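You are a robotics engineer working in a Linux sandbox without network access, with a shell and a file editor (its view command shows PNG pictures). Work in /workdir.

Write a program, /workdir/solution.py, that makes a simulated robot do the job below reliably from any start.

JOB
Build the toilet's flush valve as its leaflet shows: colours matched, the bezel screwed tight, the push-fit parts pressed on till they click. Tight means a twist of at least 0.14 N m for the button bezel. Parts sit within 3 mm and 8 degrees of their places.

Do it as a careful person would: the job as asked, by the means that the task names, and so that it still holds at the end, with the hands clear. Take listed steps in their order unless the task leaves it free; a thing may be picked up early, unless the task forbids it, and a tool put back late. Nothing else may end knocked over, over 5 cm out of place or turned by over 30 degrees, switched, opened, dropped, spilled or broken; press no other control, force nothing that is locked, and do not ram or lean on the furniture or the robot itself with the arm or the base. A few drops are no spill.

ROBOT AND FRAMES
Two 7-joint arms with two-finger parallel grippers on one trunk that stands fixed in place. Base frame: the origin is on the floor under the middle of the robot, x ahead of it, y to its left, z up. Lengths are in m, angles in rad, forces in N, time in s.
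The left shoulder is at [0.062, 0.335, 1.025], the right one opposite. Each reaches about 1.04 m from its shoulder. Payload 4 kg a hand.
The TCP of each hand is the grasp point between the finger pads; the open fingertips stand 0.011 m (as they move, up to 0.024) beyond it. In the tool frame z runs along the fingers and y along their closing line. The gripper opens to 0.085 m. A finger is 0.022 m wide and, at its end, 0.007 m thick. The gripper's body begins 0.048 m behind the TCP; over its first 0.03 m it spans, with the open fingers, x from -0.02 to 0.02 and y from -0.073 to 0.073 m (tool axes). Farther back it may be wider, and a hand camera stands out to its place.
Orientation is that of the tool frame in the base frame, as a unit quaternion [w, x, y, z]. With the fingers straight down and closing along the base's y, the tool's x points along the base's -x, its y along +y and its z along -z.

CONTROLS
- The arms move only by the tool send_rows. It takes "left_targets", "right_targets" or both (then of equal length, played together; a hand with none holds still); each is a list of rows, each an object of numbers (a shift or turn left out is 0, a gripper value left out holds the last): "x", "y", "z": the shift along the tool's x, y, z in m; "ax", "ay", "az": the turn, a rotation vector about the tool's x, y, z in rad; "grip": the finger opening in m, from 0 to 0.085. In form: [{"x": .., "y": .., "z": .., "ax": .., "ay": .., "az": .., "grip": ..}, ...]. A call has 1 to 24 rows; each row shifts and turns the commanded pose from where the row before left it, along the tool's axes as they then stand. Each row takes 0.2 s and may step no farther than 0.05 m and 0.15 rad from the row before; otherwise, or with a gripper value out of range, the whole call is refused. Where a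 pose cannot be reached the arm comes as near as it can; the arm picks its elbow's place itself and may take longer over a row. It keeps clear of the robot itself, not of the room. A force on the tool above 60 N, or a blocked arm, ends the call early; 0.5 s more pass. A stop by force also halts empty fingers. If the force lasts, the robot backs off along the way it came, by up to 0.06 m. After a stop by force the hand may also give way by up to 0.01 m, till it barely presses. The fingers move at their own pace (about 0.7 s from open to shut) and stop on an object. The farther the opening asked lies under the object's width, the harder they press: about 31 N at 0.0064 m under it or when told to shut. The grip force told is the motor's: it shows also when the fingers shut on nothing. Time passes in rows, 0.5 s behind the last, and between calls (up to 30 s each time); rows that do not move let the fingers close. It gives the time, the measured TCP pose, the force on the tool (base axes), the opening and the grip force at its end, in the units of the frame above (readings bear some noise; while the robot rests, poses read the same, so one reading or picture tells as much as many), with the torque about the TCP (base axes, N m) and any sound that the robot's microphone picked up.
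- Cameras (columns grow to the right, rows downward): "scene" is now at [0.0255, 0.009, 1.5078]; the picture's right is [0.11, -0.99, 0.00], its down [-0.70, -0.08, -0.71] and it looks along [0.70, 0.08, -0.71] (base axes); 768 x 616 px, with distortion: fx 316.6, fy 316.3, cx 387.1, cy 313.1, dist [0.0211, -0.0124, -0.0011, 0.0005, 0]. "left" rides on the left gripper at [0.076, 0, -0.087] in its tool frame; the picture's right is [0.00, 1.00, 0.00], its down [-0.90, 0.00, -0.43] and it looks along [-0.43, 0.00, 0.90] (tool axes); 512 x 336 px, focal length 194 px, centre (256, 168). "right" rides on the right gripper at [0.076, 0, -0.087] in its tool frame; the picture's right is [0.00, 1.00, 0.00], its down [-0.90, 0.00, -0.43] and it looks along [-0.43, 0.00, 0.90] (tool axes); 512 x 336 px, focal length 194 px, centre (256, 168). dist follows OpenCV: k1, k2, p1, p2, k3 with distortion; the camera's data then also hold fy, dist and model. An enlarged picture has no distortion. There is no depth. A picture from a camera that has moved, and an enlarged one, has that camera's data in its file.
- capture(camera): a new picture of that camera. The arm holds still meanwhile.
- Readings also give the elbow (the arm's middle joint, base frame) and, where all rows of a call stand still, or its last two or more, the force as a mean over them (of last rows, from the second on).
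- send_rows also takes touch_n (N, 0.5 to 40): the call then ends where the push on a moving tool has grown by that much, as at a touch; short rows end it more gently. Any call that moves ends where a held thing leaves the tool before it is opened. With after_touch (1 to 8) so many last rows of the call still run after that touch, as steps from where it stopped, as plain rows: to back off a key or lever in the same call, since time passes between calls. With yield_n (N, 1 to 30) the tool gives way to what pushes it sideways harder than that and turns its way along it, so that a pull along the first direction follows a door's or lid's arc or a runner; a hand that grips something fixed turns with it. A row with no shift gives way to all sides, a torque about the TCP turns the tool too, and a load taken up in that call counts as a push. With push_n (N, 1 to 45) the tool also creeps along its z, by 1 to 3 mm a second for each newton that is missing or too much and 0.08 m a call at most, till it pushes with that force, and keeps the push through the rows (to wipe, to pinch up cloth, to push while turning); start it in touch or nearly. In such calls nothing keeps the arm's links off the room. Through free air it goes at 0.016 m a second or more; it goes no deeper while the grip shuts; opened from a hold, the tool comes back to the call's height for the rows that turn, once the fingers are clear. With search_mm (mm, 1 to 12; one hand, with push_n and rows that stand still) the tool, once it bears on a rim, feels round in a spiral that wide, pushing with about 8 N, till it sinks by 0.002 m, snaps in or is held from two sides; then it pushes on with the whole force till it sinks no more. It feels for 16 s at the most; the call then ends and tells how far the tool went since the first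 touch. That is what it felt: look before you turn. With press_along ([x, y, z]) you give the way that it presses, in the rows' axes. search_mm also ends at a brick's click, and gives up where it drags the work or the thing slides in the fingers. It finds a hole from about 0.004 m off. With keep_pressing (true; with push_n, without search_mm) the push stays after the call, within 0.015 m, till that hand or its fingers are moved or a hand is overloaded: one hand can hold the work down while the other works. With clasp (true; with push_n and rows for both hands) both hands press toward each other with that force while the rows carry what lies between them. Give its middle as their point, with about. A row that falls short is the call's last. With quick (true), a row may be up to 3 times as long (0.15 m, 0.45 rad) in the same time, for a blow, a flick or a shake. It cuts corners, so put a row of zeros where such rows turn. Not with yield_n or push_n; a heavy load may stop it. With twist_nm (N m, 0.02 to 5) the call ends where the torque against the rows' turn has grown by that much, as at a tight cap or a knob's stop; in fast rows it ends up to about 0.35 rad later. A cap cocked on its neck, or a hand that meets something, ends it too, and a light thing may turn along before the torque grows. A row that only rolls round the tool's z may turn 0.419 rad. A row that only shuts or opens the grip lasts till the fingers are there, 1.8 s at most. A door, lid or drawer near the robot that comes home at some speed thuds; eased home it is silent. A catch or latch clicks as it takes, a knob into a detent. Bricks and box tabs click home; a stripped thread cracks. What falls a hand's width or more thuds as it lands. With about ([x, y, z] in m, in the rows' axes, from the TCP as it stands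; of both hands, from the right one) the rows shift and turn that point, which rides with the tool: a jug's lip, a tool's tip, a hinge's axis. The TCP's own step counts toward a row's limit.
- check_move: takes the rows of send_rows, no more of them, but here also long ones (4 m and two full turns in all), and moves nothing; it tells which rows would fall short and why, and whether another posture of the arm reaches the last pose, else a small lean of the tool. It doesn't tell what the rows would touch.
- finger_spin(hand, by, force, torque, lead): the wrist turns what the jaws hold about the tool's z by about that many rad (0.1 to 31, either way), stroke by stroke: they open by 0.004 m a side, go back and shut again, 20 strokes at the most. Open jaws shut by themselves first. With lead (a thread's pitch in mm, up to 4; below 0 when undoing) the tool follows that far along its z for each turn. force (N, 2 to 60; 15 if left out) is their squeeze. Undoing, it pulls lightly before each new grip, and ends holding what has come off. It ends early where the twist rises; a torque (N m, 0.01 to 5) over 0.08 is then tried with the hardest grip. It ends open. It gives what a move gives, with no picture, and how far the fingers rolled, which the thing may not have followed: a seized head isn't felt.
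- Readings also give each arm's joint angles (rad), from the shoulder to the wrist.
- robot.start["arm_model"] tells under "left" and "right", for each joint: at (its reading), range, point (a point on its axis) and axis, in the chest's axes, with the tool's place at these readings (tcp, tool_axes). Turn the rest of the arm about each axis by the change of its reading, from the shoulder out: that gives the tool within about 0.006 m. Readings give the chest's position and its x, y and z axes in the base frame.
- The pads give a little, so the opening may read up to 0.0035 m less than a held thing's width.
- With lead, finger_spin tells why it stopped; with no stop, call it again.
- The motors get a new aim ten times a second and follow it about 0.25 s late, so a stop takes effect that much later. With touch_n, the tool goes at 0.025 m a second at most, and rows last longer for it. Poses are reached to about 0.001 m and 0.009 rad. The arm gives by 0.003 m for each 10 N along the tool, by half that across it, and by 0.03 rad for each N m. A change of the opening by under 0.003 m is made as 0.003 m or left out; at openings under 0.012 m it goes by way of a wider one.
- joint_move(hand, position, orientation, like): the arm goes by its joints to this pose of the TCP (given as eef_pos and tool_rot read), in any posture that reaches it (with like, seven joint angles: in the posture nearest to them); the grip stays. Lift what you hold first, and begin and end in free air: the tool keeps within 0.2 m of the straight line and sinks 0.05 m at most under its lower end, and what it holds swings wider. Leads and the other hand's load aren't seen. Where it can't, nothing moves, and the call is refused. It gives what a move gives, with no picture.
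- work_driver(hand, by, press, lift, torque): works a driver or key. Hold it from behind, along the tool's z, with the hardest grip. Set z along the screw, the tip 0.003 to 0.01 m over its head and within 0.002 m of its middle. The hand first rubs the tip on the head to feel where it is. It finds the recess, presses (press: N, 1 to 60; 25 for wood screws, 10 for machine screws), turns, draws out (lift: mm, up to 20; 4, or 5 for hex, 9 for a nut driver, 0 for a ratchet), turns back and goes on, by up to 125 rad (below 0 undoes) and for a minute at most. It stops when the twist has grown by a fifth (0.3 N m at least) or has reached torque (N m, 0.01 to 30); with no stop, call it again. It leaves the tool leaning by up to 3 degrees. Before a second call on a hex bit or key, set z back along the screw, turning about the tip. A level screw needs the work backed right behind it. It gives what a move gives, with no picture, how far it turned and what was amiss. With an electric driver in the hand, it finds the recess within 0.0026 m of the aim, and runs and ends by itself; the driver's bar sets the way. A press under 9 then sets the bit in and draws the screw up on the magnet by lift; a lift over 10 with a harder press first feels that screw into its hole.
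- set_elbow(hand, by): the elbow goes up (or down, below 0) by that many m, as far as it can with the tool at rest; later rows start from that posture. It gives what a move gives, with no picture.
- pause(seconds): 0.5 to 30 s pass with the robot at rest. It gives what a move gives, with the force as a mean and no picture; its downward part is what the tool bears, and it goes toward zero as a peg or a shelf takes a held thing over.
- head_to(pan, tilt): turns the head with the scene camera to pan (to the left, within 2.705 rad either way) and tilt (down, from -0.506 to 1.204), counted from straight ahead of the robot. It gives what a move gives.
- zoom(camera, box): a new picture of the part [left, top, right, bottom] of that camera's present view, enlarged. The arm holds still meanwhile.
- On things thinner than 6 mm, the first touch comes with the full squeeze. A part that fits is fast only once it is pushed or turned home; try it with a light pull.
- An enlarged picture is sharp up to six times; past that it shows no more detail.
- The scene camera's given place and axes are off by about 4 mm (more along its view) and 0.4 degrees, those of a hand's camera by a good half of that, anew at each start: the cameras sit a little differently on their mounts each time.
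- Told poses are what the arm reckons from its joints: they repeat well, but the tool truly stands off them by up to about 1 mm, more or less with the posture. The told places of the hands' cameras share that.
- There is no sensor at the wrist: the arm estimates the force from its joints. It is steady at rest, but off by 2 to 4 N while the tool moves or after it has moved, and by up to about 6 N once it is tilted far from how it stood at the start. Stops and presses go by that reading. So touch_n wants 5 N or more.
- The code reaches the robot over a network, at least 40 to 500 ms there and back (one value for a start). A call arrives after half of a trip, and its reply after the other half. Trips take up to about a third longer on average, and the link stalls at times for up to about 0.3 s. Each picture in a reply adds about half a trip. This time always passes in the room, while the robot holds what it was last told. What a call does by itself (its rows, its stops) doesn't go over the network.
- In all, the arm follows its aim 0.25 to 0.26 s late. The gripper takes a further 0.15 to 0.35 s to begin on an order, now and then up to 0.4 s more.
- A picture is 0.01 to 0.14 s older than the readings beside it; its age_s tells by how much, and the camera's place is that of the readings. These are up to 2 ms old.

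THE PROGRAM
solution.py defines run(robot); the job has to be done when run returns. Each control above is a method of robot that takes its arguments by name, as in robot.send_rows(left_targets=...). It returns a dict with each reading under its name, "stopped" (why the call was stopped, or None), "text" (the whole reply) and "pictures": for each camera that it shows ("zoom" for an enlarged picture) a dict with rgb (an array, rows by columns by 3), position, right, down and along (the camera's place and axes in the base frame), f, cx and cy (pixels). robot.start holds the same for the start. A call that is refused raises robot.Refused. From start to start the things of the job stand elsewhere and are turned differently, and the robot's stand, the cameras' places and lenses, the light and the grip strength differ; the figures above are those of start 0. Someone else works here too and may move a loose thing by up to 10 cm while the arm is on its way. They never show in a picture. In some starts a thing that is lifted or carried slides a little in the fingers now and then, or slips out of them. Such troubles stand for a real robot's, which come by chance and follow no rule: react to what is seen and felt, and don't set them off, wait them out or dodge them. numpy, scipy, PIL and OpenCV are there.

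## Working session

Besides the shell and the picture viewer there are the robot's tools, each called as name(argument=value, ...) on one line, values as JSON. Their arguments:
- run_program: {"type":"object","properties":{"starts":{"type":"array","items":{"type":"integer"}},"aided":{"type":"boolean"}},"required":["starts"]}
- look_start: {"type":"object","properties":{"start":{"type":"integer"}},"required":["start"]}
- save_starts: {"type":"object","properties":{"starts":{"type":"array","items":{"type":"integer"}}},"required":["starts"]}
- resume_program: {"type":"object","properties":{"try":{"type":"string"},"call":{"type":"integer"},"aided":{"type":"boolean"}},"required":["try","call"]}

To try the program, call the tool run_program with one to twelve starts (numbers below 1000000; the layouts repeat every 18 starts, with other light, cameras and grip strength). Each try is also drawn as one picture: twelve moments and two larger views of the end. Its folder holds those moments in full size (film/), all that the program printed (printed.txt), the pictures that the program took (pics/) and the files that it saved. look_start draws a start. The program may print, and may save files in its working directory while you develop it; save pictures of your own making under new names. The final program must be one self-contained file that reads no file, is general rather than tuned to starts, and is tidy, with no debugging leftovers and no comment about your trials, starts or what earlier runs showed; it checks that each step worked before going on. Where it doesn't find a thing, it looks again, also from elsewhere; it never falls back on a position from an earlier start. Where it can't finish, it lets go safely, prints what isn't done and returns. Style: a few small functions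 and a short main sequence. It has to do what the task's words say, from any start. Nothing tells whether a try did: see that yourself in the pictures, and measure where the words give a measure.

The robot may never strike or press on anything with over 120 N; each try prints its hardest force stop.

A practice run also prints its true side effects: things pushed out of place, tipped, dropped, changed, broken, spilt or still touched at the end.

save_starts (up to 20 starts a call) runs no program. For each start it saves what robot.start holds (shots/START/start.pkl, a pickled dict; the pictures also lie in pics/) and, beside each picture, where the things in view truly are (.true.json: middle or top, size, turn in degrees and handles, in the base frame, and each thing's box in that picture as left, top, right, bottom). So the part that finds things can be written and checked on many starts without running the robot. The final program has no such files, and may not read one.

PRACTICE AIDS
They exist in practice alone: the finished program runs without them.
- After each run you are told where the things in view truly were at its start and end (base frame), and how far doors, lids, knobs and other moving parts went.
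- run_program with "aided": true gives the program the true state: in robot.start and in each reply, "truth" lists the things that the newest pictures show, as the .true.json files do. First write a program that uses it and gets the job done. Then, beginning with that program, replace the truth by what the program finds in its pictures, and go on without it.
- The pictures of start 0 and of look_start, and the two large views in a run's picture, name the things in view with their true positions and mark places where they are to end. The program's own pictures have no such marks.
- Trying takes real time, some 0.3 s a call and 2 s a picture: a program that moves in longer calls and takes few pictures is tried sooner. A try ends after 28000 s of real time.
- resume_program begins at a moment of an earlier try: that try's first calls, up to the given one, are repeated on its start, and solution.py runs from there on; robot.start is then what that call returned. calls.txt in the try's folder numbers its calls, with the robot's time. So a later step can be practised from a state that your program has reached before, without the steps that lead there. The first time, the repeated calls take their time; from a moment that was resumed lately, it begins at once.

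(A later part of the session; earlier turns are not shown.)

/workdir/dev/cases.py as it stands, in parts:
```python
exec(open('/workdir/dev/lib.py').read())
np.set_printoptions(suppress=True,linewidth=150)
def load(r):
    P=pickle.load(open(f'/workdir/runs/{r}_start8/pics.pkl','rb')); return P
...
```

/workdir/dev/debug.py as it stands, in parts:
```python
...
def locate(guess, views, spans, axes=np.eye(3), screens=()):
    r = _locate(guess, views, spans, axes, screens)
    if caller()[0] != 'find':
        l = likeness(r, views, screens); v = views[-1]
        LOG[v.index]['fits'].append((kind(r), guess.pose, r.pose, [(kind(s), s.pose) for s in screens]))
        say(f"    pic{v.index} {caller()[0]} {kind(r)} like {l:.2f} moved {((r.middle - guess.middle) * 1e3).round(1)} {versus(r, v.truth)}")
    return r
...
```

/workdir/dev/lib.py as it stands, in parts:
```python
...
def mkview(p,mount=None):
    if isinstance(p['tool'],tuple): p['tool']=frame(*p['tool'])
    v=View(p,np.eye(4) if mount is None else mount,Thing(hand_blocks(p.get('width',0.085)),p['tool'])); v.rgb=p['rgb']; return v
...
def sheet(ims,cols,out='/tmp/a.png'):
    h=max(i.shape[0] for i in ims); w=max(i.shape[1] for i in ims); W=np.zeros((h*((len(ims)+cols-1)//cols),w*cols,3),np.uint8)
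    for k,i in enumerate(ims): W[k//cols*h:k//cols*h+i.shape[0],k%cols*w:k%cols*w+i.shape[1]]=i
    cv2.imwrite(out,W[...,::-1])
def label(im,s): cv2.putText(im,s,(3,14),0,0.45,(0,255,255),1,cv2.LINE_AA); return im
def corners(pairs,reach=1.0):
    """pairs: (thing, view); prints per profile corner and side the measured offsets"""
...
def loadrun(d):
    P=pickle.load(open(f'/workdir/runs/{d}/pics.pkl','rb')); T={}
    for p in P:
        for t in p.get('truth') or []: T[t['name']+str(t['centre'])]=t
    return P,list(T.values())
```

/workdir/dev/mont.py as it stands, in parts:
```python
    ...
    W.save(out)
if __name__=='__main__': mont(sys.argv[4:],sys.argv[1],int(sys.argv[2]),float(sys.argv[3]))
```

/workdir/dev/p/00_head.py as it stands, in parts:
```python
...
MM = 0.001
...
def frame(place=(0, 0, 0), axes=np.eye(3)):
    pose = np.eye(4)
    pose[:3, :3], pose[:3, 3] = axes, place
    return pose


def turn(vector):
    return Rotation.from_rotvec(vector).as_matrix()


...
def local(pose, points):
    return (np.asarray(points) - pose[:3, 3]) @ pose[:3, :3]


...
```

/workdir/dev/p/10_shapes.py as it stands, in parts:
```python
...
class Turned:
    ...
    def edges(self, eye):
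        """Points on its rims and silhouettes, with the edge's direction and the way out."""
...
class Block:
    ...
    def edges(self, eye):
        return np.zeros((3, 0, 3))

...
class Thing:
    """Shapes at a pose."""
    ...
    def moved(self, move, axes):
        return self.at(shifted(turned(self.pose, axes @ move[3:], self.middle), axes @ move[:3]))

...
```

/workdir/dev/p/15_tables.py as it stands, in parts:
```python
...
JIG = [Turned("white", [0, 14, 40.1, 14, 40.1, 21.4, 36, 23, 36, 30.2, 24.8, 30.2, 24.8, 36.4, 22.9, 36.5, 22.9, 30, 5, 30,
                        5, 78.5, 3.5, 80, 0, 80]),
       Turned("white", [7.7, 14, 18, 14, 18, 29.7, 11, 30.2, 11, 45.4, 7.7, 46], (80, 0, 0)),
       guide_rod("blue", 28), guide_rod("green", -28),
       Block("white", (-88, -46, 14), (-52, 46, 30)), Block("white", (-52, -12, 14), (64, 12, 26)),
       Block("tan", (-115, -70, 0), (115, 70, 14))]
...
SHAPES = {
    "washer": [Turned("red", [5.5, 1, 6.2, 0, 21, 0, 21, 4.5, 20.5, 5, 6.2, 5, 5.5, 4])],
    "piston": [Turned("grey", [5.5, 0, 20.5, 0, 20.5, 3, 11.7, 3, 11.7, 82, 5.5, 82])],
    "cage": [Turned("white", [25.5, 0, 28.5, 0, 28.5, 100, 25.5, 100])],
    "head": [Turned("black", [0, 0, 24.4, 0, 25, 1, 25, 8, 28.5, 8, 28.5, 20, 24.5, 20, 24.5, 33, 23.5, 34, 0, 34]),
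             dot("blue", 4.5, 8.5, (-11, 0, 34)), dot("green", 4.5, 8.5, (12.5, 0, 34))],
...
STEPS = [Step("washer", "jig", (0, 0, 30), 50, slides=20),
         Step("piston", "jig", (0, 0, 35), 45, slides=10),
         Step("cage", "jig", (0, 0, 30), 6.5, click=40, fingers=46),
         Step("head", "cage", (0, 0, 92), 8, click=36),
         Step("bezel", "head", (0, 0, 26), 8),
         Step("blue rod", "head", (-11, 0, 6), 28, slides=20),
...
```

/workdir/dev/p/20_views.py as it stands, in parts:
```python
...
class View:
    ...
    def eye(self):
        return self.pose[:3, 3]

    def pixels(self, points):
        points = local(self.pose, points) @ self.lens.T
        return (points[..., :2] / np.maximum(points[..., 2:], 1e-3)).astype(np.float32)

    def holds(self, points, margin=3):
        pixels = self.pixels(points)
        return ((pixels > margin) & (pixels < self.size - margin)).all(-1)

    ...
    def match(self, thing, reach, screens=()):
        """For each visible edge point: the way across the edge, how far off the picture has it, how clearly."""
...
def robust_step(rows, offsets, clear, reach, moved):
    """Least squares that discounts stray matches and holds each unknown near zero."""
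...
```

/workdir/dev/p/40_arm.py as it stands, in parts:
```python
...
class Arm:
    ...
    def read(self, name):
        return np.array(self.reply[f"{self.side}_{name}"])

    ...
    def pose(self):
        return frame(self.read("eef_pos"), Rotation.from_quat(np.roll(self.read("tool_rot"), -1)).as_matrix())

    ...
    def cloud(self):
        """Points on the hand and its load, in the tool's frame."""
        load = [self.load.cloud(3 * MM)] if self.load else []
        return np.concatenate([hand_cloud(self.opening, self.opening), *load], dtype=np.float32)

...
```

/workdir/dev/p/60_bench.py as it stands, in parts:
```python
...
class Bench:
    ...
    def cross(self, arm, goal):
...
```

```bash
cd /workdir && cat runs/024_start8/log.txt | cut -c1-330 | head -70; tail -32 runs/024_start14/log.txt | cut -c1-330
```

```text
    [11] t18 grip<sweep  z1168.3 w85.0 f[ 2.  -0.5  0.2] tq-0.07 left joints allow a turn about the tool's z of: [4.189, -4.189]
    [40] t51 grip<sweep  z1167.8 w85.0 f[ 0.  -0.2 -0.8] tq-0.11 right joints allow a turn about the tool's z of: [4.189, -3.142]
== washer call 88 cpu 59
  plan 0.5 left aim[-0.87  0.15  0.  ] flaw 0.0 w0.042 
    [90] t174 grip<look_over  z105.0 w48.4 f[-0.6  2.3  0.4] tq-0.04 left joints allow a turn about the tool's z of: [2.967, -4.712]
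    pic24 look_over washer like 0.74 moved [0.3 0.  2. ] err[ 0.5 -0.4  3.8] tilt 0.0/0
  plan 0.5 left aim[-0.7   0.15  0.  ] flaw 0.0 w0.042 
    [94] t180 grip<look_over  z57.1 w48.4 f[ 1.5  0.2 -0.6] tq-0.03 left joints allow a turn about the tool's z of: [3.142, -4.712]
    pic25 look_over washer like 0.74 moved [-0.  -0.1 -0.4] err[ 0.5 -0.5  3.5] tilt 0.3/0
    [98] t184 lower<take {'touch_n': 6.0} z34.2 w48.4 f[0. 1. 1.] tq0.02 left joints allow a turn about the tool's z of: [3.142, -4.712]
    [99] t186 grip<close_on  z34.2 w42.8 f[0.1 1.  1. ] tq0.01 left joints allow a turn about the tool's z of: [3.142, -4.712]
    pic26 see_load washer like 0.60 moved [ 0.5  1.  -1.8] err[0.4 0.1 1.4] tilt 0.5/0
    pic26 line_up jig like 0.63 moved [ 0.7 -0.1  0. ] err[1.2 0.3 0.9] tilt 0.0/0 yaw -87.1/-87.0
    pic27 see_load washer like 0.68 moved [-0.2 -0.5  0.8] err[0.6 0.  1.8] tilt 0.8/1
    pic27 line_up jig like 0.52 moved [-0.5  0.   0. ] err[0.7 0.3 0.9] tilt 0.0/0 yaw -87.1/-87.0
  slide_on seated z49.7 aim[-1.    0.16  0.  ] mouth 50
    [111] t204 lower<slide_on {'touch_n': 6.0} z64.7 w42.8 f[ 0.7  0.8 -0.7] tq-0.01 left joints allow a turn about the tool's z of: [2.967, -4.363]
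  in: off [ 0.2 -0.5 15.1]
    [112] t205 grip<let_go  z64.7 w47.6 f[ 0.7  0.9 -0.6] tq0.00 left joints allow a turn about the tool's z of: [2.967, -4.363]
    pic28 put washer like 0.67 moved [-0.3  0.2  0.3] err[0.3 0.6 1.2] tilt 0.0/0
== piston call 115 cpu 65
  plan 0.1 left aim[ 0.7   0.15 -0.  ] flaw 0.0 w0.0234 
    [117] t216 grip<look_over  z174.0 w29.5 f[ 1.4  0.3 -0.9] tq0.08 left joints allow a turn about the tool's z of: [3.84, -2.793]
    pic29 look_over piston like 0.73 moved [ 1.5 -0.   2.9] err[1.4 0.4 3.3] tilt 0.2/0
  plan 0.1 left aim[-0.17  0.15 -0.  ] flaw 0.0 w0.0234 
    [121] t223 grip<look_over  z126.7 w29.5 f[-0.3  0.3  1. ] tq-0.09 left joints allow a turn about the tool's z of: [2.967, -3.84]
    pic30 look_over piston like 0.64 moved [ 0.2 -0.3 -0.4] err[ 1.6 -0.   2.9] tilt 0.3/0
    [125] t228 lower<take {'touch_n': 6.0} z91.9 w29.5 f[1.3 0.5 1.1] tq0.06 left joints allow a turn about the tool's z of: [3.142, -3.84]
    [126] t229 grip<close_on  z91.6 w23.2 f[1.5 1.5 2. ] tq0.01 left joints allow a turn about the tool's z of: [3.142, -3.84]
    pic31 see_load piston like 0.52 moved [-0.2 -0.2 -1.1] err[1.1 0.5 2.3] tilt 0.9/0
    pic31 line_up jig like 0.65 moved [ 0.2 -0.1  0. ] err[0.9 0.3 0.9] tilt 0.0/0 yaw -86.9/-87.0
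    pic32 see_load piston like 0.53 moved [-0.1 -0.1 -0.4] err[1.1 0.4 1.1] tilt 0.2/1
    pic32 line_up jig like 0.57 moved [-0.2 -0.   0.1] err[0.7 0.2 1. ] tilt 0.0/0 yaw -86.9/-87.0
  slide_on seated z121.7 aim[-0.12  0.16  0.  ] mouth 45
    [138] t248 lower<slide_on {'touch_n': 6.0} z122.9 w22.4 f[ 0.9 -0.6  2. ] tq0.00 left joints allow a turn about the tool's z of: [3.84, -3.316]
  in: off [-0.1  0.7  1.2]
    [139] t249 grip<let_go  z122.5 w29.5 f[ 1.6 -0.1  1.4] tq0.03 left joints allow a turn about the tool's z of: [3.84, -3.316]
    pic33 put piston like 0.54 moved [0.3 0.3 0.4] err[ 1.1 -0.4  0.9] tilt 0.0/0
== cage call 142 cpu 71
  plan 0.0 left aim[-0.35  0.15  0.  ] flaw 0.0 w0.057 
    [144] t262 grip<look_over  z188.4 w63.6 f[0.5 0.6 0.2] tq0.01 left joints allow a turn about the tool's z of: [2.618, -4.189]
    pic34 look_over cage like 0.62 moved [2.  0.  3.5] err[ 1.  -0.3  3.9] tilt 0.1/0
  plan 0.0 left aim[ 0.87  0.15 -0.  ] flaw 0.0 w0.057 
    [148] t269 grip<look_over  z140.9 w63.6 f[-0.3  0.3  0.3] tq0.02 left joints allow a turn about the tool's z of: [3.84, -2.967]
    pic35 look_over cage like 0.40 moved [-0.2  0.8 -0.2] err[0.8 0.5 3.7] tilt 1.1/0
    [152] t275 lower<take {'touch_n': 6.0} z81.9 w63.6 f[0.  0.1 0.1] tq0.08 left joints allow a turn about the tool's z of: [4.014, -2.967]
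    [153] t277 grip<close_on  z82.2 w56.8 f[0.  0.1 0.1] tq0.07 left joints allow a turn about the tool's z of: [4.014, -2.967]
    pic36 see_load cage like 0.51 moved [ -0.8  -1.1 -12.3] err[1.5 0.8 3.5] tilt 1.4/2
    pic36 line_up jig like 0.53 moved [0.5 0.1 0. ] err[1.2 0.3 1. ] tilt 0.0/0 yaw -87.3/-87.0
    pic37 see_load cage like 0.43 moved [ 0.3 -0.2  0.1] err[1.5 0.8 3.2] tilt 0.1/0
    pic37 line_up jig like 0.54 moved [-0.2 -0.1  0.1] err[1.  0.3 1.1] tilt 0.0/0 yaw -87.3/-87.0
  slide_on seated z117.3 aim[0.74 0.12 0.  ] mouth 6.5
    [165] t295 lower<slide_on {'touch_n': 6.0} z123.9 w56.8 f[0.8 2.7 1. ] tq0.08 left joints allow a turn about the tool's z of: [4.538, -2.443] | stopped in row 5 (left hand): the force on the tool changed by as much as was asked; the commanded pose now lies on the row's line, as far along as the tool got
    [166] t312 feel<slide_on  z123.9 w56.8 f[6.4 0.  5.8] tq0.04 left joints allow a turn about the tool's z of: [4.538, -2.443] | the left tool went since the first touch: [-0.0019, -0.0002, 0.0001]
    SHORT ['feel', 'slide_on'] left [-0.7 -0.1 -6.2] 0.0 [ 0.641  0.757  0.508  1.101 -0.246  1.285 -0.949] left joints allow a turn about the tool's z of: [4.538, -2.443]
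    [168] t315 lower<slide_on {'touch_n': 6.0} z123.9 w56.8 f[2.8 1.3 0.8] tq0.05 left joints allow a turn about the tool's z of: [4.538, -2.443] | stopped in row 5 (left hand): the force on the tool changed by as much as was asked; the commanded pose now lies on the row's line, as far along as the tool got
Traceback (most recent call last):
  File "solution.py", line 1427, in run
    try: _run(Counting(robot))
         ~~~~^^^^^^^^^^^^^^^^^
  File "solution.py", line 1343, in run
    do(bench, bench.todo[0])
    ~~^^^^^^^^^^^^^^^^^^^^^^
  File "solution.py", line 1409, in do
    TAG[0] = step.name; B[0] = bench; say(f"== {step.name} call {CALLS[0]} cpu {time.process_time():.0f}"); dump(bench); _do(bench, step)
                                                                                                                         ~~~^^^^^^^^^^^^^
  File "solution.py", line 1332, in do
    put(bench, plan.arm, step)
    ~~~^^^^^^^^^^^^^^^^^^^^^^^
  File "solution.py", line 1278, in put
    [153] t283 grip<close_on  z84.6 w56.7 f[-0.1 -1.3  0.4] tq0.07 left joints allow a turn about the tool's z of: [4.538, -2.443]
Traceback (most recent call last):
  File "solution.py", line 1427, in run
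    try: _run(Counting(robot))
         ~~~~^^^^^^^^^^^^^^^^^
  File "solution.py", line 1343, in run
    do(bench, bench.todo[0])
    ~~^^^^^^^^^^^^^^^^^^^^^^
  File "solution.py", line 1409, in do
    TAG[0] = step.name; B[0] = bench; say(f"== {step.name} call {CALLS[0]} cpu {time.process_time():.0f}"); dump(bench); _do(bench, step)
                                                                                                                         ~~~^^^^^^^^^^^^^
  File "solution.py", line 1332, in do
    put(bench, plan.arm, step)
    ~~~^^^^^^^^^^^^^^^^^^^^^^^
  File "solution.py", line 1278, in put
    slide_on(bench, arm, step, line_up(bench, arm, step))
    ~~~~~~~~^^^^^^^^^^^^^^^^^^^^^^^^^^^^^^^^^^^^^^^^^^^^^
  File "solution.py", line 1405, in slide_on
    say(f"  slide_on seated z{(seated[2, 3] - bench.floor) * 1e3:.1f} aim{aim_angles(seated[:3, :3]).round(2)} mouth {step.mouth}"); _slide(bench, arm, step, seated)
                                                                                                                                     ~~~~~~^^^^^^^^^^^^^^^^^^^^^^^^^^
  File "solution.py", line 1246, in slide_on
    raise Trouble("it does not enter")
<run_path>.Trouble: it does not enter
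```

```bash
cd /workdir && grep -h "pic\|in: \|seated" runs/024_start1/log.txt runs/024_start14/log.txt | cut -c1-150; python - <<'E'
import pickle,numpy as np
from scipy.spatial.transform import Rotation as R
np.set_printoptions(suppress=True,precision=2)
for s in 8,1,14:
    S=pickle.load(open(f'runs/024_start{s}/states.pkl','rb')); k=[k for k in S if k!='unknown'][0]
    print(s,S[k]['floor'],[(m[:3,3]*1e3,R.from_matrix(m[:3,:3]).as_rotvec(degrees=True)) for m in S[k]['mounts']])
E
```

```text
    pic24 look_over washer like 0.64 moved [-1.4 -0.2  1.1] err[-1.  -1.4  2.6] tilt 0.4/0
    pic25 look_over washer like 0.63 moved [ 1.6 -0.   2.4] err[ 0.7 -1.4  4.9] tilt 0.5/0
    pic26 see_load washer like 0.56 moved [-2.  -0.9 -3.2] err[-1.1 -2.4  1.1] tilt 0.3/0
    pic26 line_up jig like 0.56 moved [-0.3 -0.7  0. ] err[-0.8 -1.5  0.9] tilt 0.0/0 yaw 99.9/100.0
    pic27 see_load washer like 0.67 moved [ 0.7 -0.2  1.5] err[-0.5 -2.3  2.5] tilt 0.9/0
    pic27 line_up jig like 0.59 moved [0.1 0.  0.1] err[-0.7 -1.5  1. ] tilt 0.0/0 yaw 99.9/100.0
  slide_on seated z50.0 aim[-0.35  0.14  0.  ] mouth 50
  in: off [-0.2 -0.8 15.1]
    pic28 put washer like 0.64 moved [-0.3 -0.1  1. ] err[-1.  -1.6  2. ] tilt 0.0/0
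    pic29 look_over piston like 0.45 moved [ 0.  -0.2  0.2] err[-0.2 -1.9  0.6] tilt 1.4/0
    pic30 look_over piston like 0.54 moved [ 0.8 -0.4  0.4] err[ 0.7 -2.5  1. ] tilt 0.3/0
    pic31 see_load piston like 0.46 moved [ 0.2 -0.6 -0.4] err[-0.9 -2.3  1. ] tilt 0.4/1
    pic31 line_up jig like 0.62 moved [-0.1 -0.2  0. ] err[-0.8 -1.7  1. ] tilt 0.0/0 yaw 99.7/100.0
    pic32 see_load piston like 0.49 moved [-0.4 -0.4 -0.8] err[-1.8 -2.4 -0.4] tilt 0.7/0
    pic32 line_up jig like 0.60 moved [-0.4 -0.2  0.1] err[-1.2 -1.9  1.1] tilt 0.0/0 yaw 99.7/100.0
  slide_on seated z103.8 aim[ 0.17  0.29 -0.01] mouth 45
  in: off [ 0.  -0.5  6.1]
    pic33 put piston like 0.53 moved [ 0.9 -0.4  0.3] err[-0.3 -2.3  1. ] tilt 0.0/0
    pic34 look_over cage like 0.58 moved [ 1.8 -0.3  3.2] err[ 0.4 -2.4  3.6] tilt 0.5/0
    pic35 look_over cage like 0.45 moved [-0.2 -0.4  0.2] err[ 0.2 -2.8  3.8] tilt 0.5/0
    pic36 see_load cage like 0.47 moved [-0.  -1.4 -4.1] err[-0.2 -2.3  3.2] tilt 0.1/1
    pic36 line_up jig like 0.54 moved [0.9 0.5 0. ] err[-0.2 -1.3  1.1] tilt 0.0/0 yaw 99.8/100.0
    pic37 see_load cage like 0.35 moved [-0.1 -0.2  0.1] err[-0.2 -2.2  2.5] tilt 0.3/1
    pic37 line_up jig like 0.56 moved [-0.5 -0.2  0.2] err[-0.7 -1.5  1.3] tilt 0.0/0 yaw 99.8/100.0
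  slide_on seated z109.3 aim[-0.53  0.14 -0.  ] mouth 6.5
    say(f"  slide_on seated z{(seated[2, 3] - bench.floor) * 1e3:.1f} aim{aim_angles(seated[:3, :3]).round(2)} mouth {step.mouth}"); _slide(bench, arm
    pic24 look_over washer like 0.66 moved [-0.1  0.9  0. ] err[ 0.3 -0.4  3.3] tilt 0.2/0
    pic25 look_over washer like 0.75 moved [-0.  -0.9  3. ] err[ 0.3 -1.3  6.2] tilt 0.3/0
    pic26 see_load washer like 0.68 moved [-1.2 -0.4 -2.8] err[-1.  -1.3  3. ] tilt 0.2/1
    pic26 line_up jig like 0.61 moved [-0.7 -0.7  0. ] err[-1.3 -1.7  0.8] tilt 0.0/0 yaw 126.5/127.0
    pic27 see_load washer like 0.68 moved [-0.1 -0.3  0.8] err[-0.6 -1.4  3.2] tilt 0.4/1
    pic27 line_up jig like 0.54 moved [-0.1 -0.1  0.4] err[-1.4 -1.8  1.2] tilt 0.0/0 yaw 126.5/127.0
  slide_on seated z49.7 aim[-0.77  0.43  0.  ] mouth 50
  in: off [-0.2  0.4 16.6]
    pic28 put washer like 0.68 moved [-0.4 -0.3  0.3] err[-1.8 -1.1  1.5] tilt 0.0/0
    pic29 look_over piston like 0.37 moved [ 1.6 -3.  -1.1] err[ 1.7 -3.5 -0.8] tilt 1.9/0
    pic30 look_over piston like 0.37 moved [-0.1 -0.1 -0.1] err[ 1.6 -3.6 -0.9] tilt 1.7/0
    pic31 see_load piston like 0.58 moved [ 0.1 -1.2  1.9] err[-1.5 -1.8  0.7] tilt 0.8/0
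    pic31 line_up jig like 0.59 moved [ 0.8 -0.3  0. ] err[-0.6 -2.1  1.2] tilt 0.0/0 yaw 126.4/127.0
    pic32 see_load piston like 0.74 moved [0.5 0.  1.7] err[-0.7 -1.5  2.7] tilt 0.3/1
    pic32 line_up jig like 0.40 moved [-0.6  0.3  0.1] err[-1.2 -1.8  1.3] tilt 0.0/0 yaw 126.4/127.0
  slide_on seated z100.2 aim[-0.58  0.45 -0.01] mouth 45
  in: off [-0.1 -0.   6.2]
    pic33 put piston like 0.50 moved [-0.  -1.   0.3] err[-0.2 -1.8  1.1] tilt 0.0/0
    pic34 look_over cage like 0.55 moved [ 0.1 -0.5  2. ] err[-0.1 -2.4  2.3] tilt 0.4/0
    pic35 look_over cage like 0.53 moved [ 0.9 -0.9  1.6] err[ 0.8 -3.3  3.9] tilt 1.0/0
    pic36 see_load cage like 0.30 moved [ 0.4 -2.4 -1.4] err[-0.7 -1.7  2.4] tilt 1.3/1
    pic36 line_up jig like 0.57 moved [-0.2 -0.4  0. ] err[-1.4 -2.2  1.3] tilt 0.0/0 yaw 126.5/127.0
    pic37 see_load cage like 0.46 moved [-0.8 -0.3  1.3] err[-0.9 -2.4  4. ] tilt 0.6/1
    pic37 line_up jig like 0.63 moved [ 0.2 -0.1  0.2] err[-1.2 -2.3  1.4] tilt 0.0/0 yaw 126.5/127.0
  slide_on seated z107.9 aim[-0.58  0.43 -0.  ] mouth 6.5
    say(f"  slide_on seated z{(seated[2, 3] - bench.floor) * 1e3:.1f} aim{aim_angles(seated[:3, :3]).round(2)} mouth {step.mouth}"); _slide(bench, arm
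8 0.8283781909845139 [(array([-1.26, -0.25, -3.71]), array([-0.02, -0.32,  0.04])), (array([-0.41,  0.96,  2.82]), array([-0.08,  0.08,  0.03]))]
1 0.8283795824009035 [(array([-0.01,  1.05,  4.19]), array([-0.15, -0.56, -0.14])), (array([-0.5 , -0.7 ,  1.25]), array([-0.11, -0.04,  0.15]))]
14 0.8282751757751344 [(array([ 1.92, -1.05, -3.94]), array([ 0.  , -0.2 ,  0.12])), (array([0.33, 1.81, 2.29]), array([ 0.12,  0.05, -0.11]))]
```

```bash
cd /workdir && python - <<'E'
import pickle,numpy as np
for s in 8,14:
  P=pickle.load(open(f'runs/024_start{s}/pics.pkl','rb')); T={}
  for p in P[:18]:
    for t in p.get('truth') or []: T[t['name']]=t
  for k,t in T.items(): print({a:b for a,b in t.items() if a in('name','size','centre','tilt','yaw')})
E
```

```text
{'name': 'flush valve outlet', 'centre': [0.631, 0.126, 0.876], 'size': [0.23, 0.14, 0.097], 'yaw': -87.0, 'tilt': 0}
{'name': 'seal washer', 'centre': [0.581, 0.323, 0.843], 'size': [0.042, 0.042, 0.005], 'yaw': -85.0, 'tilt': 0}
{'name': 'lift piston', 'centre': [0.697, 0.389, 0.873], 'size': [0.041, 0.041, 0.082], 'yaw': -138.0, 'tilt': 0}
{'name': 'blue float', 'centre': [0.653, -0.08, 0.85], 'size': [0.035, 0.035, 0.044], 'yaw': 37.0, 'tilt': 0}
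{'name': 'blue push rod', 'centre': [0.707, -0.317, 0.852], 'size': [0.012, 0.012, 0.04], 'yaw': -58.0, 'tilt': 0}
{'name': 'green float', 'centre': [0.623, -0.163, 0.847], 'size': [0.035, 0.035, 0.03], 'yaw': -92.0, 'tilt': 0}
{'name': 'green push rod', 'centre': [0.616, -0.343, 0.852], 'size': [0.012, 0.012, 0.04], 'yaw': -83.0, 'tilt': 0}
{'name': 'valve cage', 'centre': [0.668, 0.501, 0.882], 'size': [0.057, 0.057, 0.1], 'yaw': -85.0, 'tilt': 0}
{'name': 'valve head', 'centre': [0.566, 0.492, 0.849], 'size': [0.057, 0.057, 0.034], 'yaw': -85.0, 'tilt': 0}
{'name': 'button bezel', 'centre': [0.595, 0.41, 0.841], 'size': [0.057, 0.057, 0.018], 'yaw': 94.0, 'tilt': 0}
{'name': 'overflow tube', 'centre': [0.682, 0.331, 0.879], 'size': [0.028, 0.028, 0.095], 'yaw': -85.0, 'tilt': 0}
{'name': 'overflow funnel', 'centre': [0.616, -0.221, 0.85], 'size': [0.041, 0.041, 0.036], 'yaw': -14.0, 'tilt': 0}
{'name': 'float stop', 'centre': [0.582, -0.149, 0.838], 'size': [0.016, 0.016, 0.013], 'yaw': 51.0, 'tilt': 0}
{'name': 'large flush button', 'centre': [0.545, -0.277, 0.842], 'size': [0.025, 0.025, 0.02], 'yaw': 21.0, 'tilt': 0}
{'name': 'small flush button', 'centre': [0.675, -0.313, 0.842], 'size': [0.018, 0.018, 0.02], 'yaw': 75.0, 'tilt': 0}
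{'name': 'flush valve outlet', 'centre': [0.679, -0.079, 0.876], 'size': [0.23, 0.14, 0.097], 'yaw': 127.0, 'tilt': 0}
{'name': 'seal washer', 'centre': [0.599, 0.167, 0.843], 'size': [0.042, 0.042, 0.005], 'yaw': -96.0, 'tilt': 0}
{'name': 'lift piston', 'centre': [0.709, 0.241, 0.873], 'size': [0.041, 0.041, 0.082], 'yaw': -96.0, 'tilt': 0}
{'name': 'blue float', 'centre': [0.716, -0.376, 0.854], 'size': [0.035, 0.035, 0.044], 'yaw': -18.0, 'tilt': 0}
{'name': 'blue push rod', 'centre': [0.75, -0.483, 0.852], 'size': [0.012, 0.012, 0.04], 'yaw': -33.0, 'tilt': 0}
{'name': 'green float', 'centre': [0.653, -0.321, 0.847], 'size': [0.035, 0.035, 0.03], 'yaw': -10.0, 'tilt': 0}
{'name': 'green push rod', 'centre': [0.746, -0.423, 0.852], 'size': [0.012, 0.012, 0.04], 'yaw': 156.0, 'tilt': 0}
{'name': 'valve cage', 'centre': [0.718, 0.326, 0.882], 'size': [0.057, 0.057, 0.1], 'yaw': -96.0, 'tilt': 0}
{'name': 'valve head', 'centre': [0.616, 0.336, 0.849], 'size': [0.057, 0.057, 0.034], 'yaw': -96.0, 'tilt': 0}
{'name': 'button bezel', 'centre': [0.608, 0.251, 0.841], 'size': [0.057, 0.057, 0.018], 'yaw': -96.0, 'tilt': 0}
{'name': 'overflow tube', 'centre': [0.677, 0.146, 0.879], 'size': [0.028, 0.028, 0.095], 'yaw': -39.0, 'tilt': 0}
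{'name': 'overflow funnel', 'centre': [0.724, -0.298, 0.85], 'size': [0.041, 0.041, 0.036], 'yaw': -90.0, 'tilt': 0}
{'name': 'float stop', 'centre': [0.601, -0.246, 0.834], 'size': [0.016, 0.016, 0.013], 'yaw': 157.0, 'tilt': 0}
{'name': 'large flush button', 'centre': [0.607, -0.473, 0.842], 'size': [0.025, 0.025, 0.02], 'yaw': 165.0, 'tilt': 0}
{'name': 'small flush button', 'centre': [0.676, -0.505, 0.842], 'size': [0.018, 0.018, 0.02], 'yaw': 167.0, 'tilt': 0}
```

```bash
cd /workdir && cat >> dev/lib.py <<'E'
def rgbof(p):
    if p['rgb'].ndim<3: p['rgb']=cv2.imdecode(p['rgb'],1)
    return p['rgb']
def pview(p,mount=None): rgbof(p); return mkview(p,p['mount'].copy() if mount is None else mount)
def thing(k,pose): return Thing(JIG if k=='jig' else SHAPES.get(k,[]),pose)
def states(d): return pickle.load(open(f'/workdir/runs/{d}/states.pkl','rb'))
E
cat > /tmp/f.py <<'E'
# usage: f.py cols scale run:idx,idx run:idx ...   (suffix r = raw, no overlay)
exec(open('/workdir/dev/lib.py').read())
ims=[]
for a in sys.argv[3:]:
    d,idx=a.split(':'); P,T=loadrun(d)
    for i in idx.split(','):
        raw=i.endswith('r'); i=int(i.rstrip('r')); p=P[i]; v=pview(p); sc=float(sys.argv[2])
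        im=cv2.resize((255*(v.rgb/255.)**0.7).astype(np.uint8),None,fx=sc,fy=sc,interpolation=cv2.INTER_CUBIC)
        for k,g,r,scr in ([] if raw else p['fits']):
            if k=='?': continue
            Pt,_=thing(k,r).edges(v.eye,(v.hand,*[thing(*s) for s in scr if s[0]!='?']))
            for u in (v.pixels(Pt)+0.5)*sc-0.5 if len(Pt) else []:
                if np.abs(u).max()<1e4: cv2.circle(im,tuple((u*16).round().astype(int)),int(16*1.0),(255,0,255),-1,cv2.LINE_AA,4)
        ims.append(label(im,f"{d[:3]}/{d[9:]} {i} {p['tag']} {p['kind'][0]}"))
sheet(ims,int(sys.argv[1]))
E
OMP_NUM_THREADS=1 python /tmp/f.py 2 1.5 024_start14:25,30,35,37 024_start8:35,37
```

```text
(no output)
```

View /tmp/a.png

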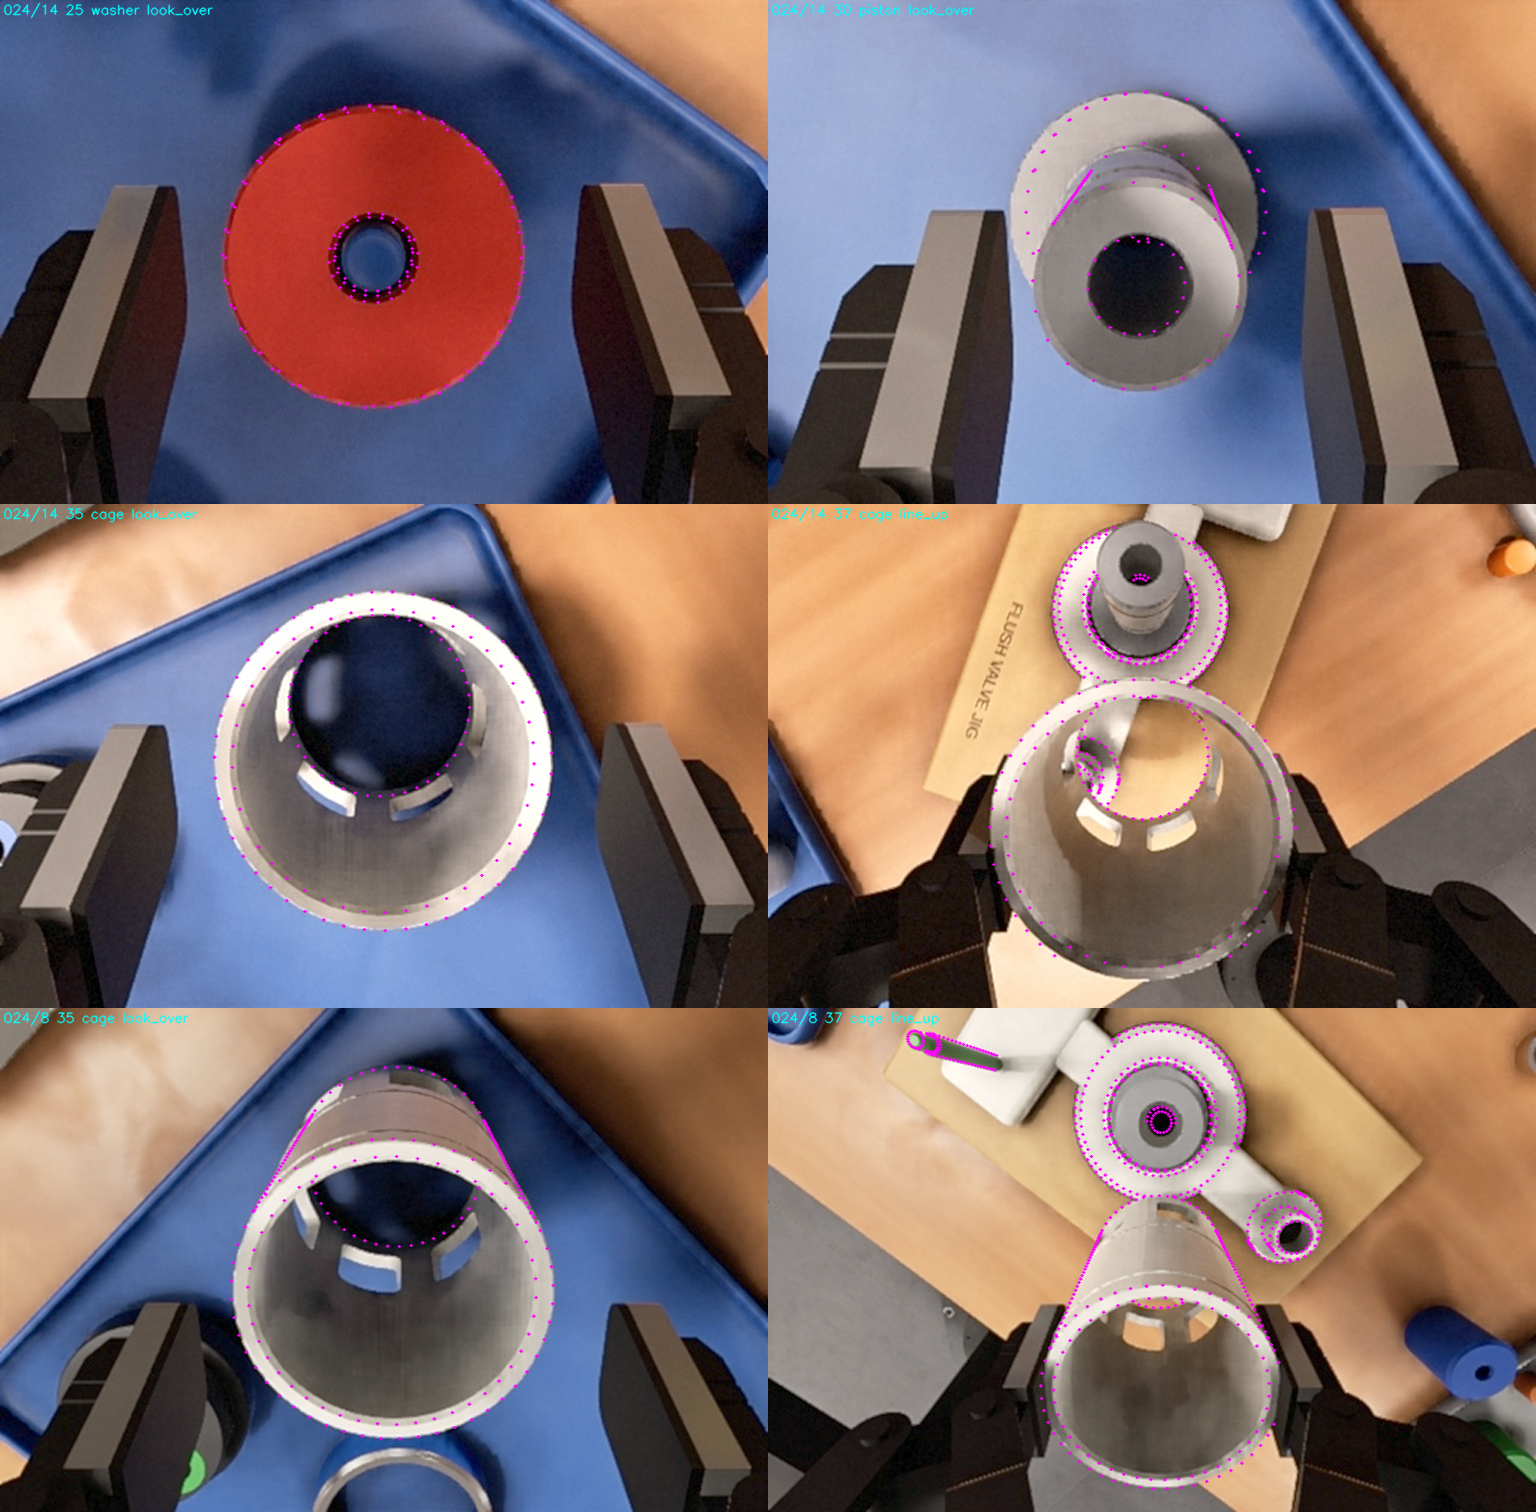

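```bash
cd /workdir && cat > /tmp/b.py <<'E'
exec(open('/workdir/dev/lib.py').read())
def bundle(d,side,usef,usejs,parts=True):
    P,T=loadrun(d); S=states(d); s0=S[min(k for k in S if k!='unknown')]
    mount=s0['mounts'][side=='right'].copy(); jig=thing(*s0['built']['jig']); obs=[]; things=[jig]
    loose={STEPS[i].part:thing(STEPS[i].part,p) for i,p in s0['loose'].items() if STEPS[i].part in('cage','piston','washer','head','tube','bezel')}
    things+=list(loose.values()) if parts else []
    for i,p in enumerate(P):
        if p['hand']!=side: continue
        v=pview(p,mount); v.f0=v.lens[0,0]
        if i<24:
            for k,t in enumerate(things):
                if v.holds(t.cloud()).mean()>0.7: obs.append((k,v,[o for o in things if o is not t]))
        elif p['kind'][0]=='look_over' and parts:
            k=1+list(loose).index(p['tag']) if p['tag'] in loose else None
            if k: obs.append((k,v,[]))
    n=8+4*len(things); x=np.zeros(n); slack=np.r_[[.004]*3,[.006]*3,0.02*usef+1e-7,0.02*usejs+1e-7,np.tile([.003,.003,.003,.02],len(things))]
    m0=mount.copy(); cur=list(things)
    for reach in 1.5,1.2,1,.7,.5,.5,.4,.4:
        R=[]
        for k,v,scr in obs:
            t=cur[k]; pts,ac,off,cl=v.match(t,reach*MM,scr); ax=v.pose[:3,:3]; r=np.zeros((len(pts),n))
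            r[:,:3]=-ac@ax; r[:,3:6]=-np.cross(pts-v.eye,ac)@ax
            L=local(v.pose,pts)*[1,1,0]; r[:,6]=((L@ax.T)*ac).sum(1)
            if k==0: r[:,7]=((pts-t.pose[:3,3])*ac).sum(1); off=off-r[:,7]*x[7]
            r[:,8+4*k:11+4*k]=ac; r[:,11+4*k]=np.cross(pts-t.middle,ac)[:,2]
            R.append((r*slack,off,cl))
        x+=slack*robust_step(*map(np.concatenate,zip(*R)),reach*MM,x/slack)
        mount[:]=m0@frame(x[:3],turn(x[3:6]))
        for k,v,_ in obs: v.lens[0,0]=v.lens[1,1]=v.f0*(1+x[6])
        cur=[t.moved(np.r_[x[8+4*k:11+4*k],0,0,x[11+4*k]],np.eye(3)) for k,t in enumerate(things)]
    print(d,side,usef,usejs,'mount',(mount[:3,3]*1e3).round(1),Rotation.from_matrix(mount[:3,:3]).as_rotvec(degrees=True).round(2),'f%',round(x[6]*100,2),'js%',round(x[7]*100,2),'z',np.array([(t.pose[2,3]-.828)*1e3 for t in cur]).round(1),list(loose))
    return cur,obs
if __name__=='__main__':
  for d in '024_start8','024_start1','024_start14':
    for a in (0,0,False),(0,0,True),(1,0,True),(1,1,True): bundle(d,'left',*a)
E
OMP_NUM_THREADS=1 python /tmp/b.py
```

```text
024_start8 left 0 0 mount [-1.2 -0.2 -3.8] [-0.02 -0.33  0.04] f% -0.0 js% 0.0 z [0.5] ['cage', 'head', 'tube', 'piston', 'bezel', 'washer']
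024_start8 left 0 0 mount [-1.5 -0.5 -2.5] [ 0.03 -0.28  0.05] f% -0.0 js% 0.0 z [-0.4  3.9  2.8  3.9  3.5  3.8 14.2] ['cage', 'head', 'tube', 'piston', 'bezel', 'washer']
024_start8 left 1 0 mount [-1.5 -0.6 -1.9] [ 0.01 -0.28  0.05] f% -0.17 js% 0.0 z [-0.4  3.7  2.9  3.9  3.4  3.8 14.1] ['cage', 'head', 'tube', 'piston', 'bezel', 'washer']
024_start8 left 1 1 mount [-1.5 -0.5 -2.4] [ 0.02 -0.28  0.04] f% -0.07 js% 0.06 z [-0.5  3.9  3.   4.   3.6  3.9 14.2] ['cage', 'head', 'tube', 'piston', 'bezel', 'washer']
024_start1 left 0 0 mount [0.2 1.  4. ] [-0.18 -0.59 -0.15] f% -0.0 js% 0.0 z [1.1] ['cage', 'head', 'tube', 'piston', 'bezel', 'washer']
024_start1 left 0 0 mount [-0.7  0.6  5. ] [-0.17 -0.45 -0.07] f% 0.0 js% 0.0 z [ 0.5  5.   3.7  4.8  3.6  3.1 13.9] ['cage', 'head', 'tube', 'piston', 'bezel', 'washer']
024_start1 left 1 0 mount [-0.6  0.5  6. ] [-0.2  -0.47 -0.08] f% -0.34 js% 0.0 z [ 0.6  5.1  4.   4.8  3.7  3.5 14.5] ['cage', 'head', 'tube', 'piston', 'bezel', 'washer']
024_start1 left 1 1 mount [-0.6  0.5  5.9] [-0.19 -0.47 -0.08] f% -0.33 js% 0.01 z [ 0.5  5.1  4.   4.8  3.7  3.5 14.4] ['cage', 'head', 'tube', 'piston', 'bezel', 'washer']
024_start14 left 0 0 mount [ 2.1 -0.9 -4.2] [-0.   -0.23  0.11] f% -0.0 js% 0.0 z [1.1] ['cage', 'head', 'tube', 'piston', 'bezel', 'washer']
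024_start14 left 0 0 mount [ 1.3 -1.7 -2.5] [ 0.   -0.12  0.22] f% -0.0 js% 0.0 z [-0.4  4.6  3.4  5.2  5.2  2.7 14.4] ['cage', 'head', 'tube', 'piston', 'bezel', 'washer']
024_start14 left 1 0 mount [ 1.4 -1.9 -1.3] [-0.03 -0.12  0.21] f% -0.4 js% 0.0 z [-0.2  4.6  3.8  5.1  5.2  3.2 14.7] ['cage', 'head', 'tube', 'piston', 'bezel', 'washer']
024_start14 left 1 1 mount [ 1.5 -1.9 -2.2] [-0.03 -0.14  0.21] f% -0.15 js% 0.1 z [-0.6  4.6  3.7  5.2  5.2  3.  14.5] ['cage', 'head', 'tube', 'piston', 'bezel', 'washer']
```

```bash
cd /workdir && cat > /tmp/b2.py <<'E'
__name__='x'
exec(open('/tmp/b.py').read())
A={}
for d in '024_start8','024_start1','024_start14':
    cur,obs=bundle(d,'left',0,0,True)
    for k,v,scr in obs:
        if v.lens[0,0]>400:
            t=cur[k]; name=next((n for n,s in SHAPES.items() if s is t.shapes),'jig')
            A.setdefault(name,[]).append((t,v))
for n,p in A.items(): print(n,len(p)); corners(p,0.8)
E
OMP_NUM_THREADS=1 python /tmp/b2.py | cut -c1-900
```

```text
024_start8 left 0 0 mount [-1.5 -0.5 -2.5] [ 0.03 -0.28  0.05] f% -0.0 js% 0.0 z [-0.4  3.9  2.8  3.9  3.5  3.8 14.2] ['cage', 'head', 'tube', 'piston', 'bezel', 'washer']
024_start1 left 0 0 mount [-0.7  0.6  5. ] [-0.17 -0.45 -0.07] f% 0.0 js% 0.0 z [ 0.5  5.   3.7  4.8  3.6  3.1 13.9] ['cage', 'head', 'tube', 'piston', 'bezel', 'washer']
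024_start14 left 0 0 mount [ 1.3 -1.7 -2.5] [ 0.   -0.12  0.22] f% -0.0 js% 0.0 z [-0.4  4.6  3.4  5.2  5.2  2.7 14.4] ['cage', 'head', 'tube', 'piston', 'bezel', 'washer']
jig 9
   white [0. 0. 0.] side(40.1,14.0) +0.20 n29 c0.84 | (40.1,21.4)->(40.24,21.25) n408 c0.86 | (36.0,23.0)->(36.03,23.95) n207 c0.63 | side(36.0,23.0) -0.05 n32 c0.55 | (36.0,30.2)->(36.08,30.85) n558 c0.67 | (24.8,30.2)->(24.82,30.37) n194 c0.49 | side(24.8,30.2) +0.15 n36 c0.86 | (24.8,36.4)->(24.89,36.33) n372 c0.75 | (22.9,36.5)->(22.76,36.67) n341 c0.89 | (22.9,30.0)->(22.87,30.42) n173 c0.53 | (5.0,30.0)->(4.95,30.78) n106 c0.58 | side(5.0,30.0) +0.11 n288 c0.61 | (5.0,78.5)->(5.00,78.56) n180 c0.65 | (3.5,80.0)->(3.04,80.85) n180 c0.33
   white [80.  0.  0.] side(18.0,14.0) +0.06 n75 c0.81 | (18.0,29.7)->(18.03,29.61) n261 c0.77 | (11.0,30.2)->(10.98,30.70) n97 c0.49 | side(11.0,30.2) +0.02 n90 c0.78 | (11.0,45.4)->(11.04,45.34) n180 c0.77 | (7.7,46.0)->(7.62,46.28) n180 c0.92
   blue [-70.  28.   0.] side(3.0,30.0) -0.28 n342 c0.85 | (3.0,88.0)->(2.92,88.00) n135 c0.60 | (2.3,88.0)->(2.66,88.37) n113 c0.44 | side(2.3,88.0) -0.11 n36 c0.78 | (2.3,96.7)->(2.16,96.27) n180 c0.58
   green [-70. -28.   0.] side(3.0,30.0) -0.22 n342 c0.85 | (3.0,88.0)->(2.95,87.97) n132 c0.59 | (2.3,88.0)->(2.59,88.48) n113 c0.44 | side(2.3,88.0) -0.05 n36 c0.76 | (2.3,96.7)->(2.18,96.39) n180 c0.65
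washer 6
   red [0. 0. 0.] (5.5,1.0)->(5.43,1.80) n77 c0.64 | (21.0,0.0)->(21.09,0.08) n91 c0.78 | side(21.0,0.0) -0.03 n8 c0.91 | (21.0,4.5)->(21.03,4.65) n222 c0.78 | (20.5,5.0)->(20.58,5.42) n216 c0.67 | (6.2,5.0)->(6.25,5.18) n120 c0.83 | (5.5,4.0)->(5.46,4.15) n120 c0.82
piston 6
   grey [0. 0. 0.] (5.5,0.0)->(5.82,0.04) n9 c0.31 | (20.5,0.0)->(20.51,-0.13) n101 c0.74 | (20.5,3.0)->(20.65,3.45) n157 c0.66 | (11.7,3.0)->(11.66,2.72) n56 c0.61 | side(11.7,3.0) +0.16 n208 c0.69 | (11.7,82.0)->(11.69,81.99) n126 c0.62 | (5.5,82.0)->(5.51,81.86) n120 c0.65
cage 6
   white [0. 0. 0.] (25.5,0.0)->(25.59,-1.04) n168 c0.74 | (28.5,0.0)->(28.64,1.18) n75 c0.72 | side(28.5,0.0) +0.14 n264 c0.62 | (28.5,100.0)->(28.71,99.43) n306 c0.56 | (25.5,100.0)->(25.49,100.07) n270 c0.74
```

```bash
cd /workdir && cat > /tmp/b3.py <<'E'
__name__='x'
exec(open('/tmp/b.py').read())
for d in '024_start8','024_start1','024_start14':
    cur,obs=bundle(d,'left',0,0,True)
    for k,v,scr in obs:
        if v.lens[0,0]>400:
            t=cur[k]; name=next((n for n,s in SHAPES.items() if s is t.shapes),'jig')
            r=locate(t,[v],[3,3,5,0,0,0]); print('  ',name,'dist',round(np.linalg.norm(v.eye-t.middle)*1e3),'f',round(v.lens[0,0]),((r.middle-t.middle)*1e3).round(1), 'z',round((r.pose[2,3]-.828)*1e3,1))
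E
OMP_NUM_THREADS=1 python /tmp/b3.py | cut -c1-200
```

```text
024_start8 left 0 0 mount [-1.5 -0.5 -2.5] [ 0.03 -0.28  0.05] f% -0.0 js% 0.0 z [-0.4  3.9  2.8  3.9  3.5  3.8 14.2] ['cage', 'head', 'tube', 'piston', 'bezel', 'washer']
   jig dist 351 f 504 [-0.3  0.1  0.5] z 0.1
   jig dist 350 f 752 [ 0.  -0.1  0.1] z -0.3
   jig dist 350 f 549 [-0.2  0.2  0.4] z 0.0
   washer dist 197 f 950 [ 0.3 -0.2  1.5] z 15.7
   washer dist 153 f 727 [ 0.1 -0.   0.4] z 14.6
   piston dist 246 f 984 [0.9 0.2 2.3] z 5.8
   piston dist 200 f 728 [ 1.1 -0.2  1.7] z 5.2
   cage dist 241 f 735 [ 1.7 -0.1  3.4] z 7.3
   cage dist 196 f 547 [1.4 1.5 3.1] z 7.0
024_start1 left 0 0 mount [-0.7  0.6  5. ] [-0.17 -0.45 -0.07] f% 0.0 js% 0.0 z [ 0.5  5.   3.7  4.8  3.6  3.1 13.9] ['cage', 'head', 'tube', 'piston', 'bezel', 'washer']
   jig dist 346 f 491 [ 0.2 -0.1 -0.1] z 0.4
   jig dist 346 f 519 [-0.   0.  -0.1] z 0.3
   jig dist 345 f 664 [ 0.1 -0.  -0.1] z 0.3
   washer dist 189 f 944 [-0.6  0.3  2.1] z 16.0
   washer dist 142 f 719 [-0.6  0.5  1.2] z 15.0
   piston dist 243 f 1074 [ 0.1 -0.1  4.8] z 8.4
   piston dist 195 f 812 [0.3 0.5 2.5] z 6.0
   cage dist 231 f 731 [1.9 0.1 3.2] z 8.3
   cage dist 188 f 550 [ 1.6 -0.   2.6] z 7.6
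024_start14 left 0 0 mount [ 1.3 -1.7 -2.5] [ 0.   -0.12  0.22] f% -0.0 js% 0.0 z [-0.4  4.6  3.4  5.2  5.2  2.7 14.4] ['cage', 'head', 'tube', 'piston', 'bezel', 'washer']
   jig dist 353 f 585 [-0.1 -0.1  0.4] z 0.1
   jig dist 354 f 464 [-0.4  0.2  0.7] z 0.4
   jig dist 353 f 727 [0.1 0.1 0.2] z -0.1
   washer dist 204 f 946 [ 0.2 -0.3  3.4] z 17.9
   washer dist 157 f 719 [ 0.  -0.3  3.4] z 17.9
   piston dist 252 f 1161 [ 0.8 -0.9  2.4] z 7.6
   piston dist 202 f 909 [ 0.8 -1.   2.3] z 7.5
   cage dist 250 f 782 [0.1 0.2 2.4] z 7.0
   cage dist 202 f 587 [0.9 0.2 2.1] z 6.6
```

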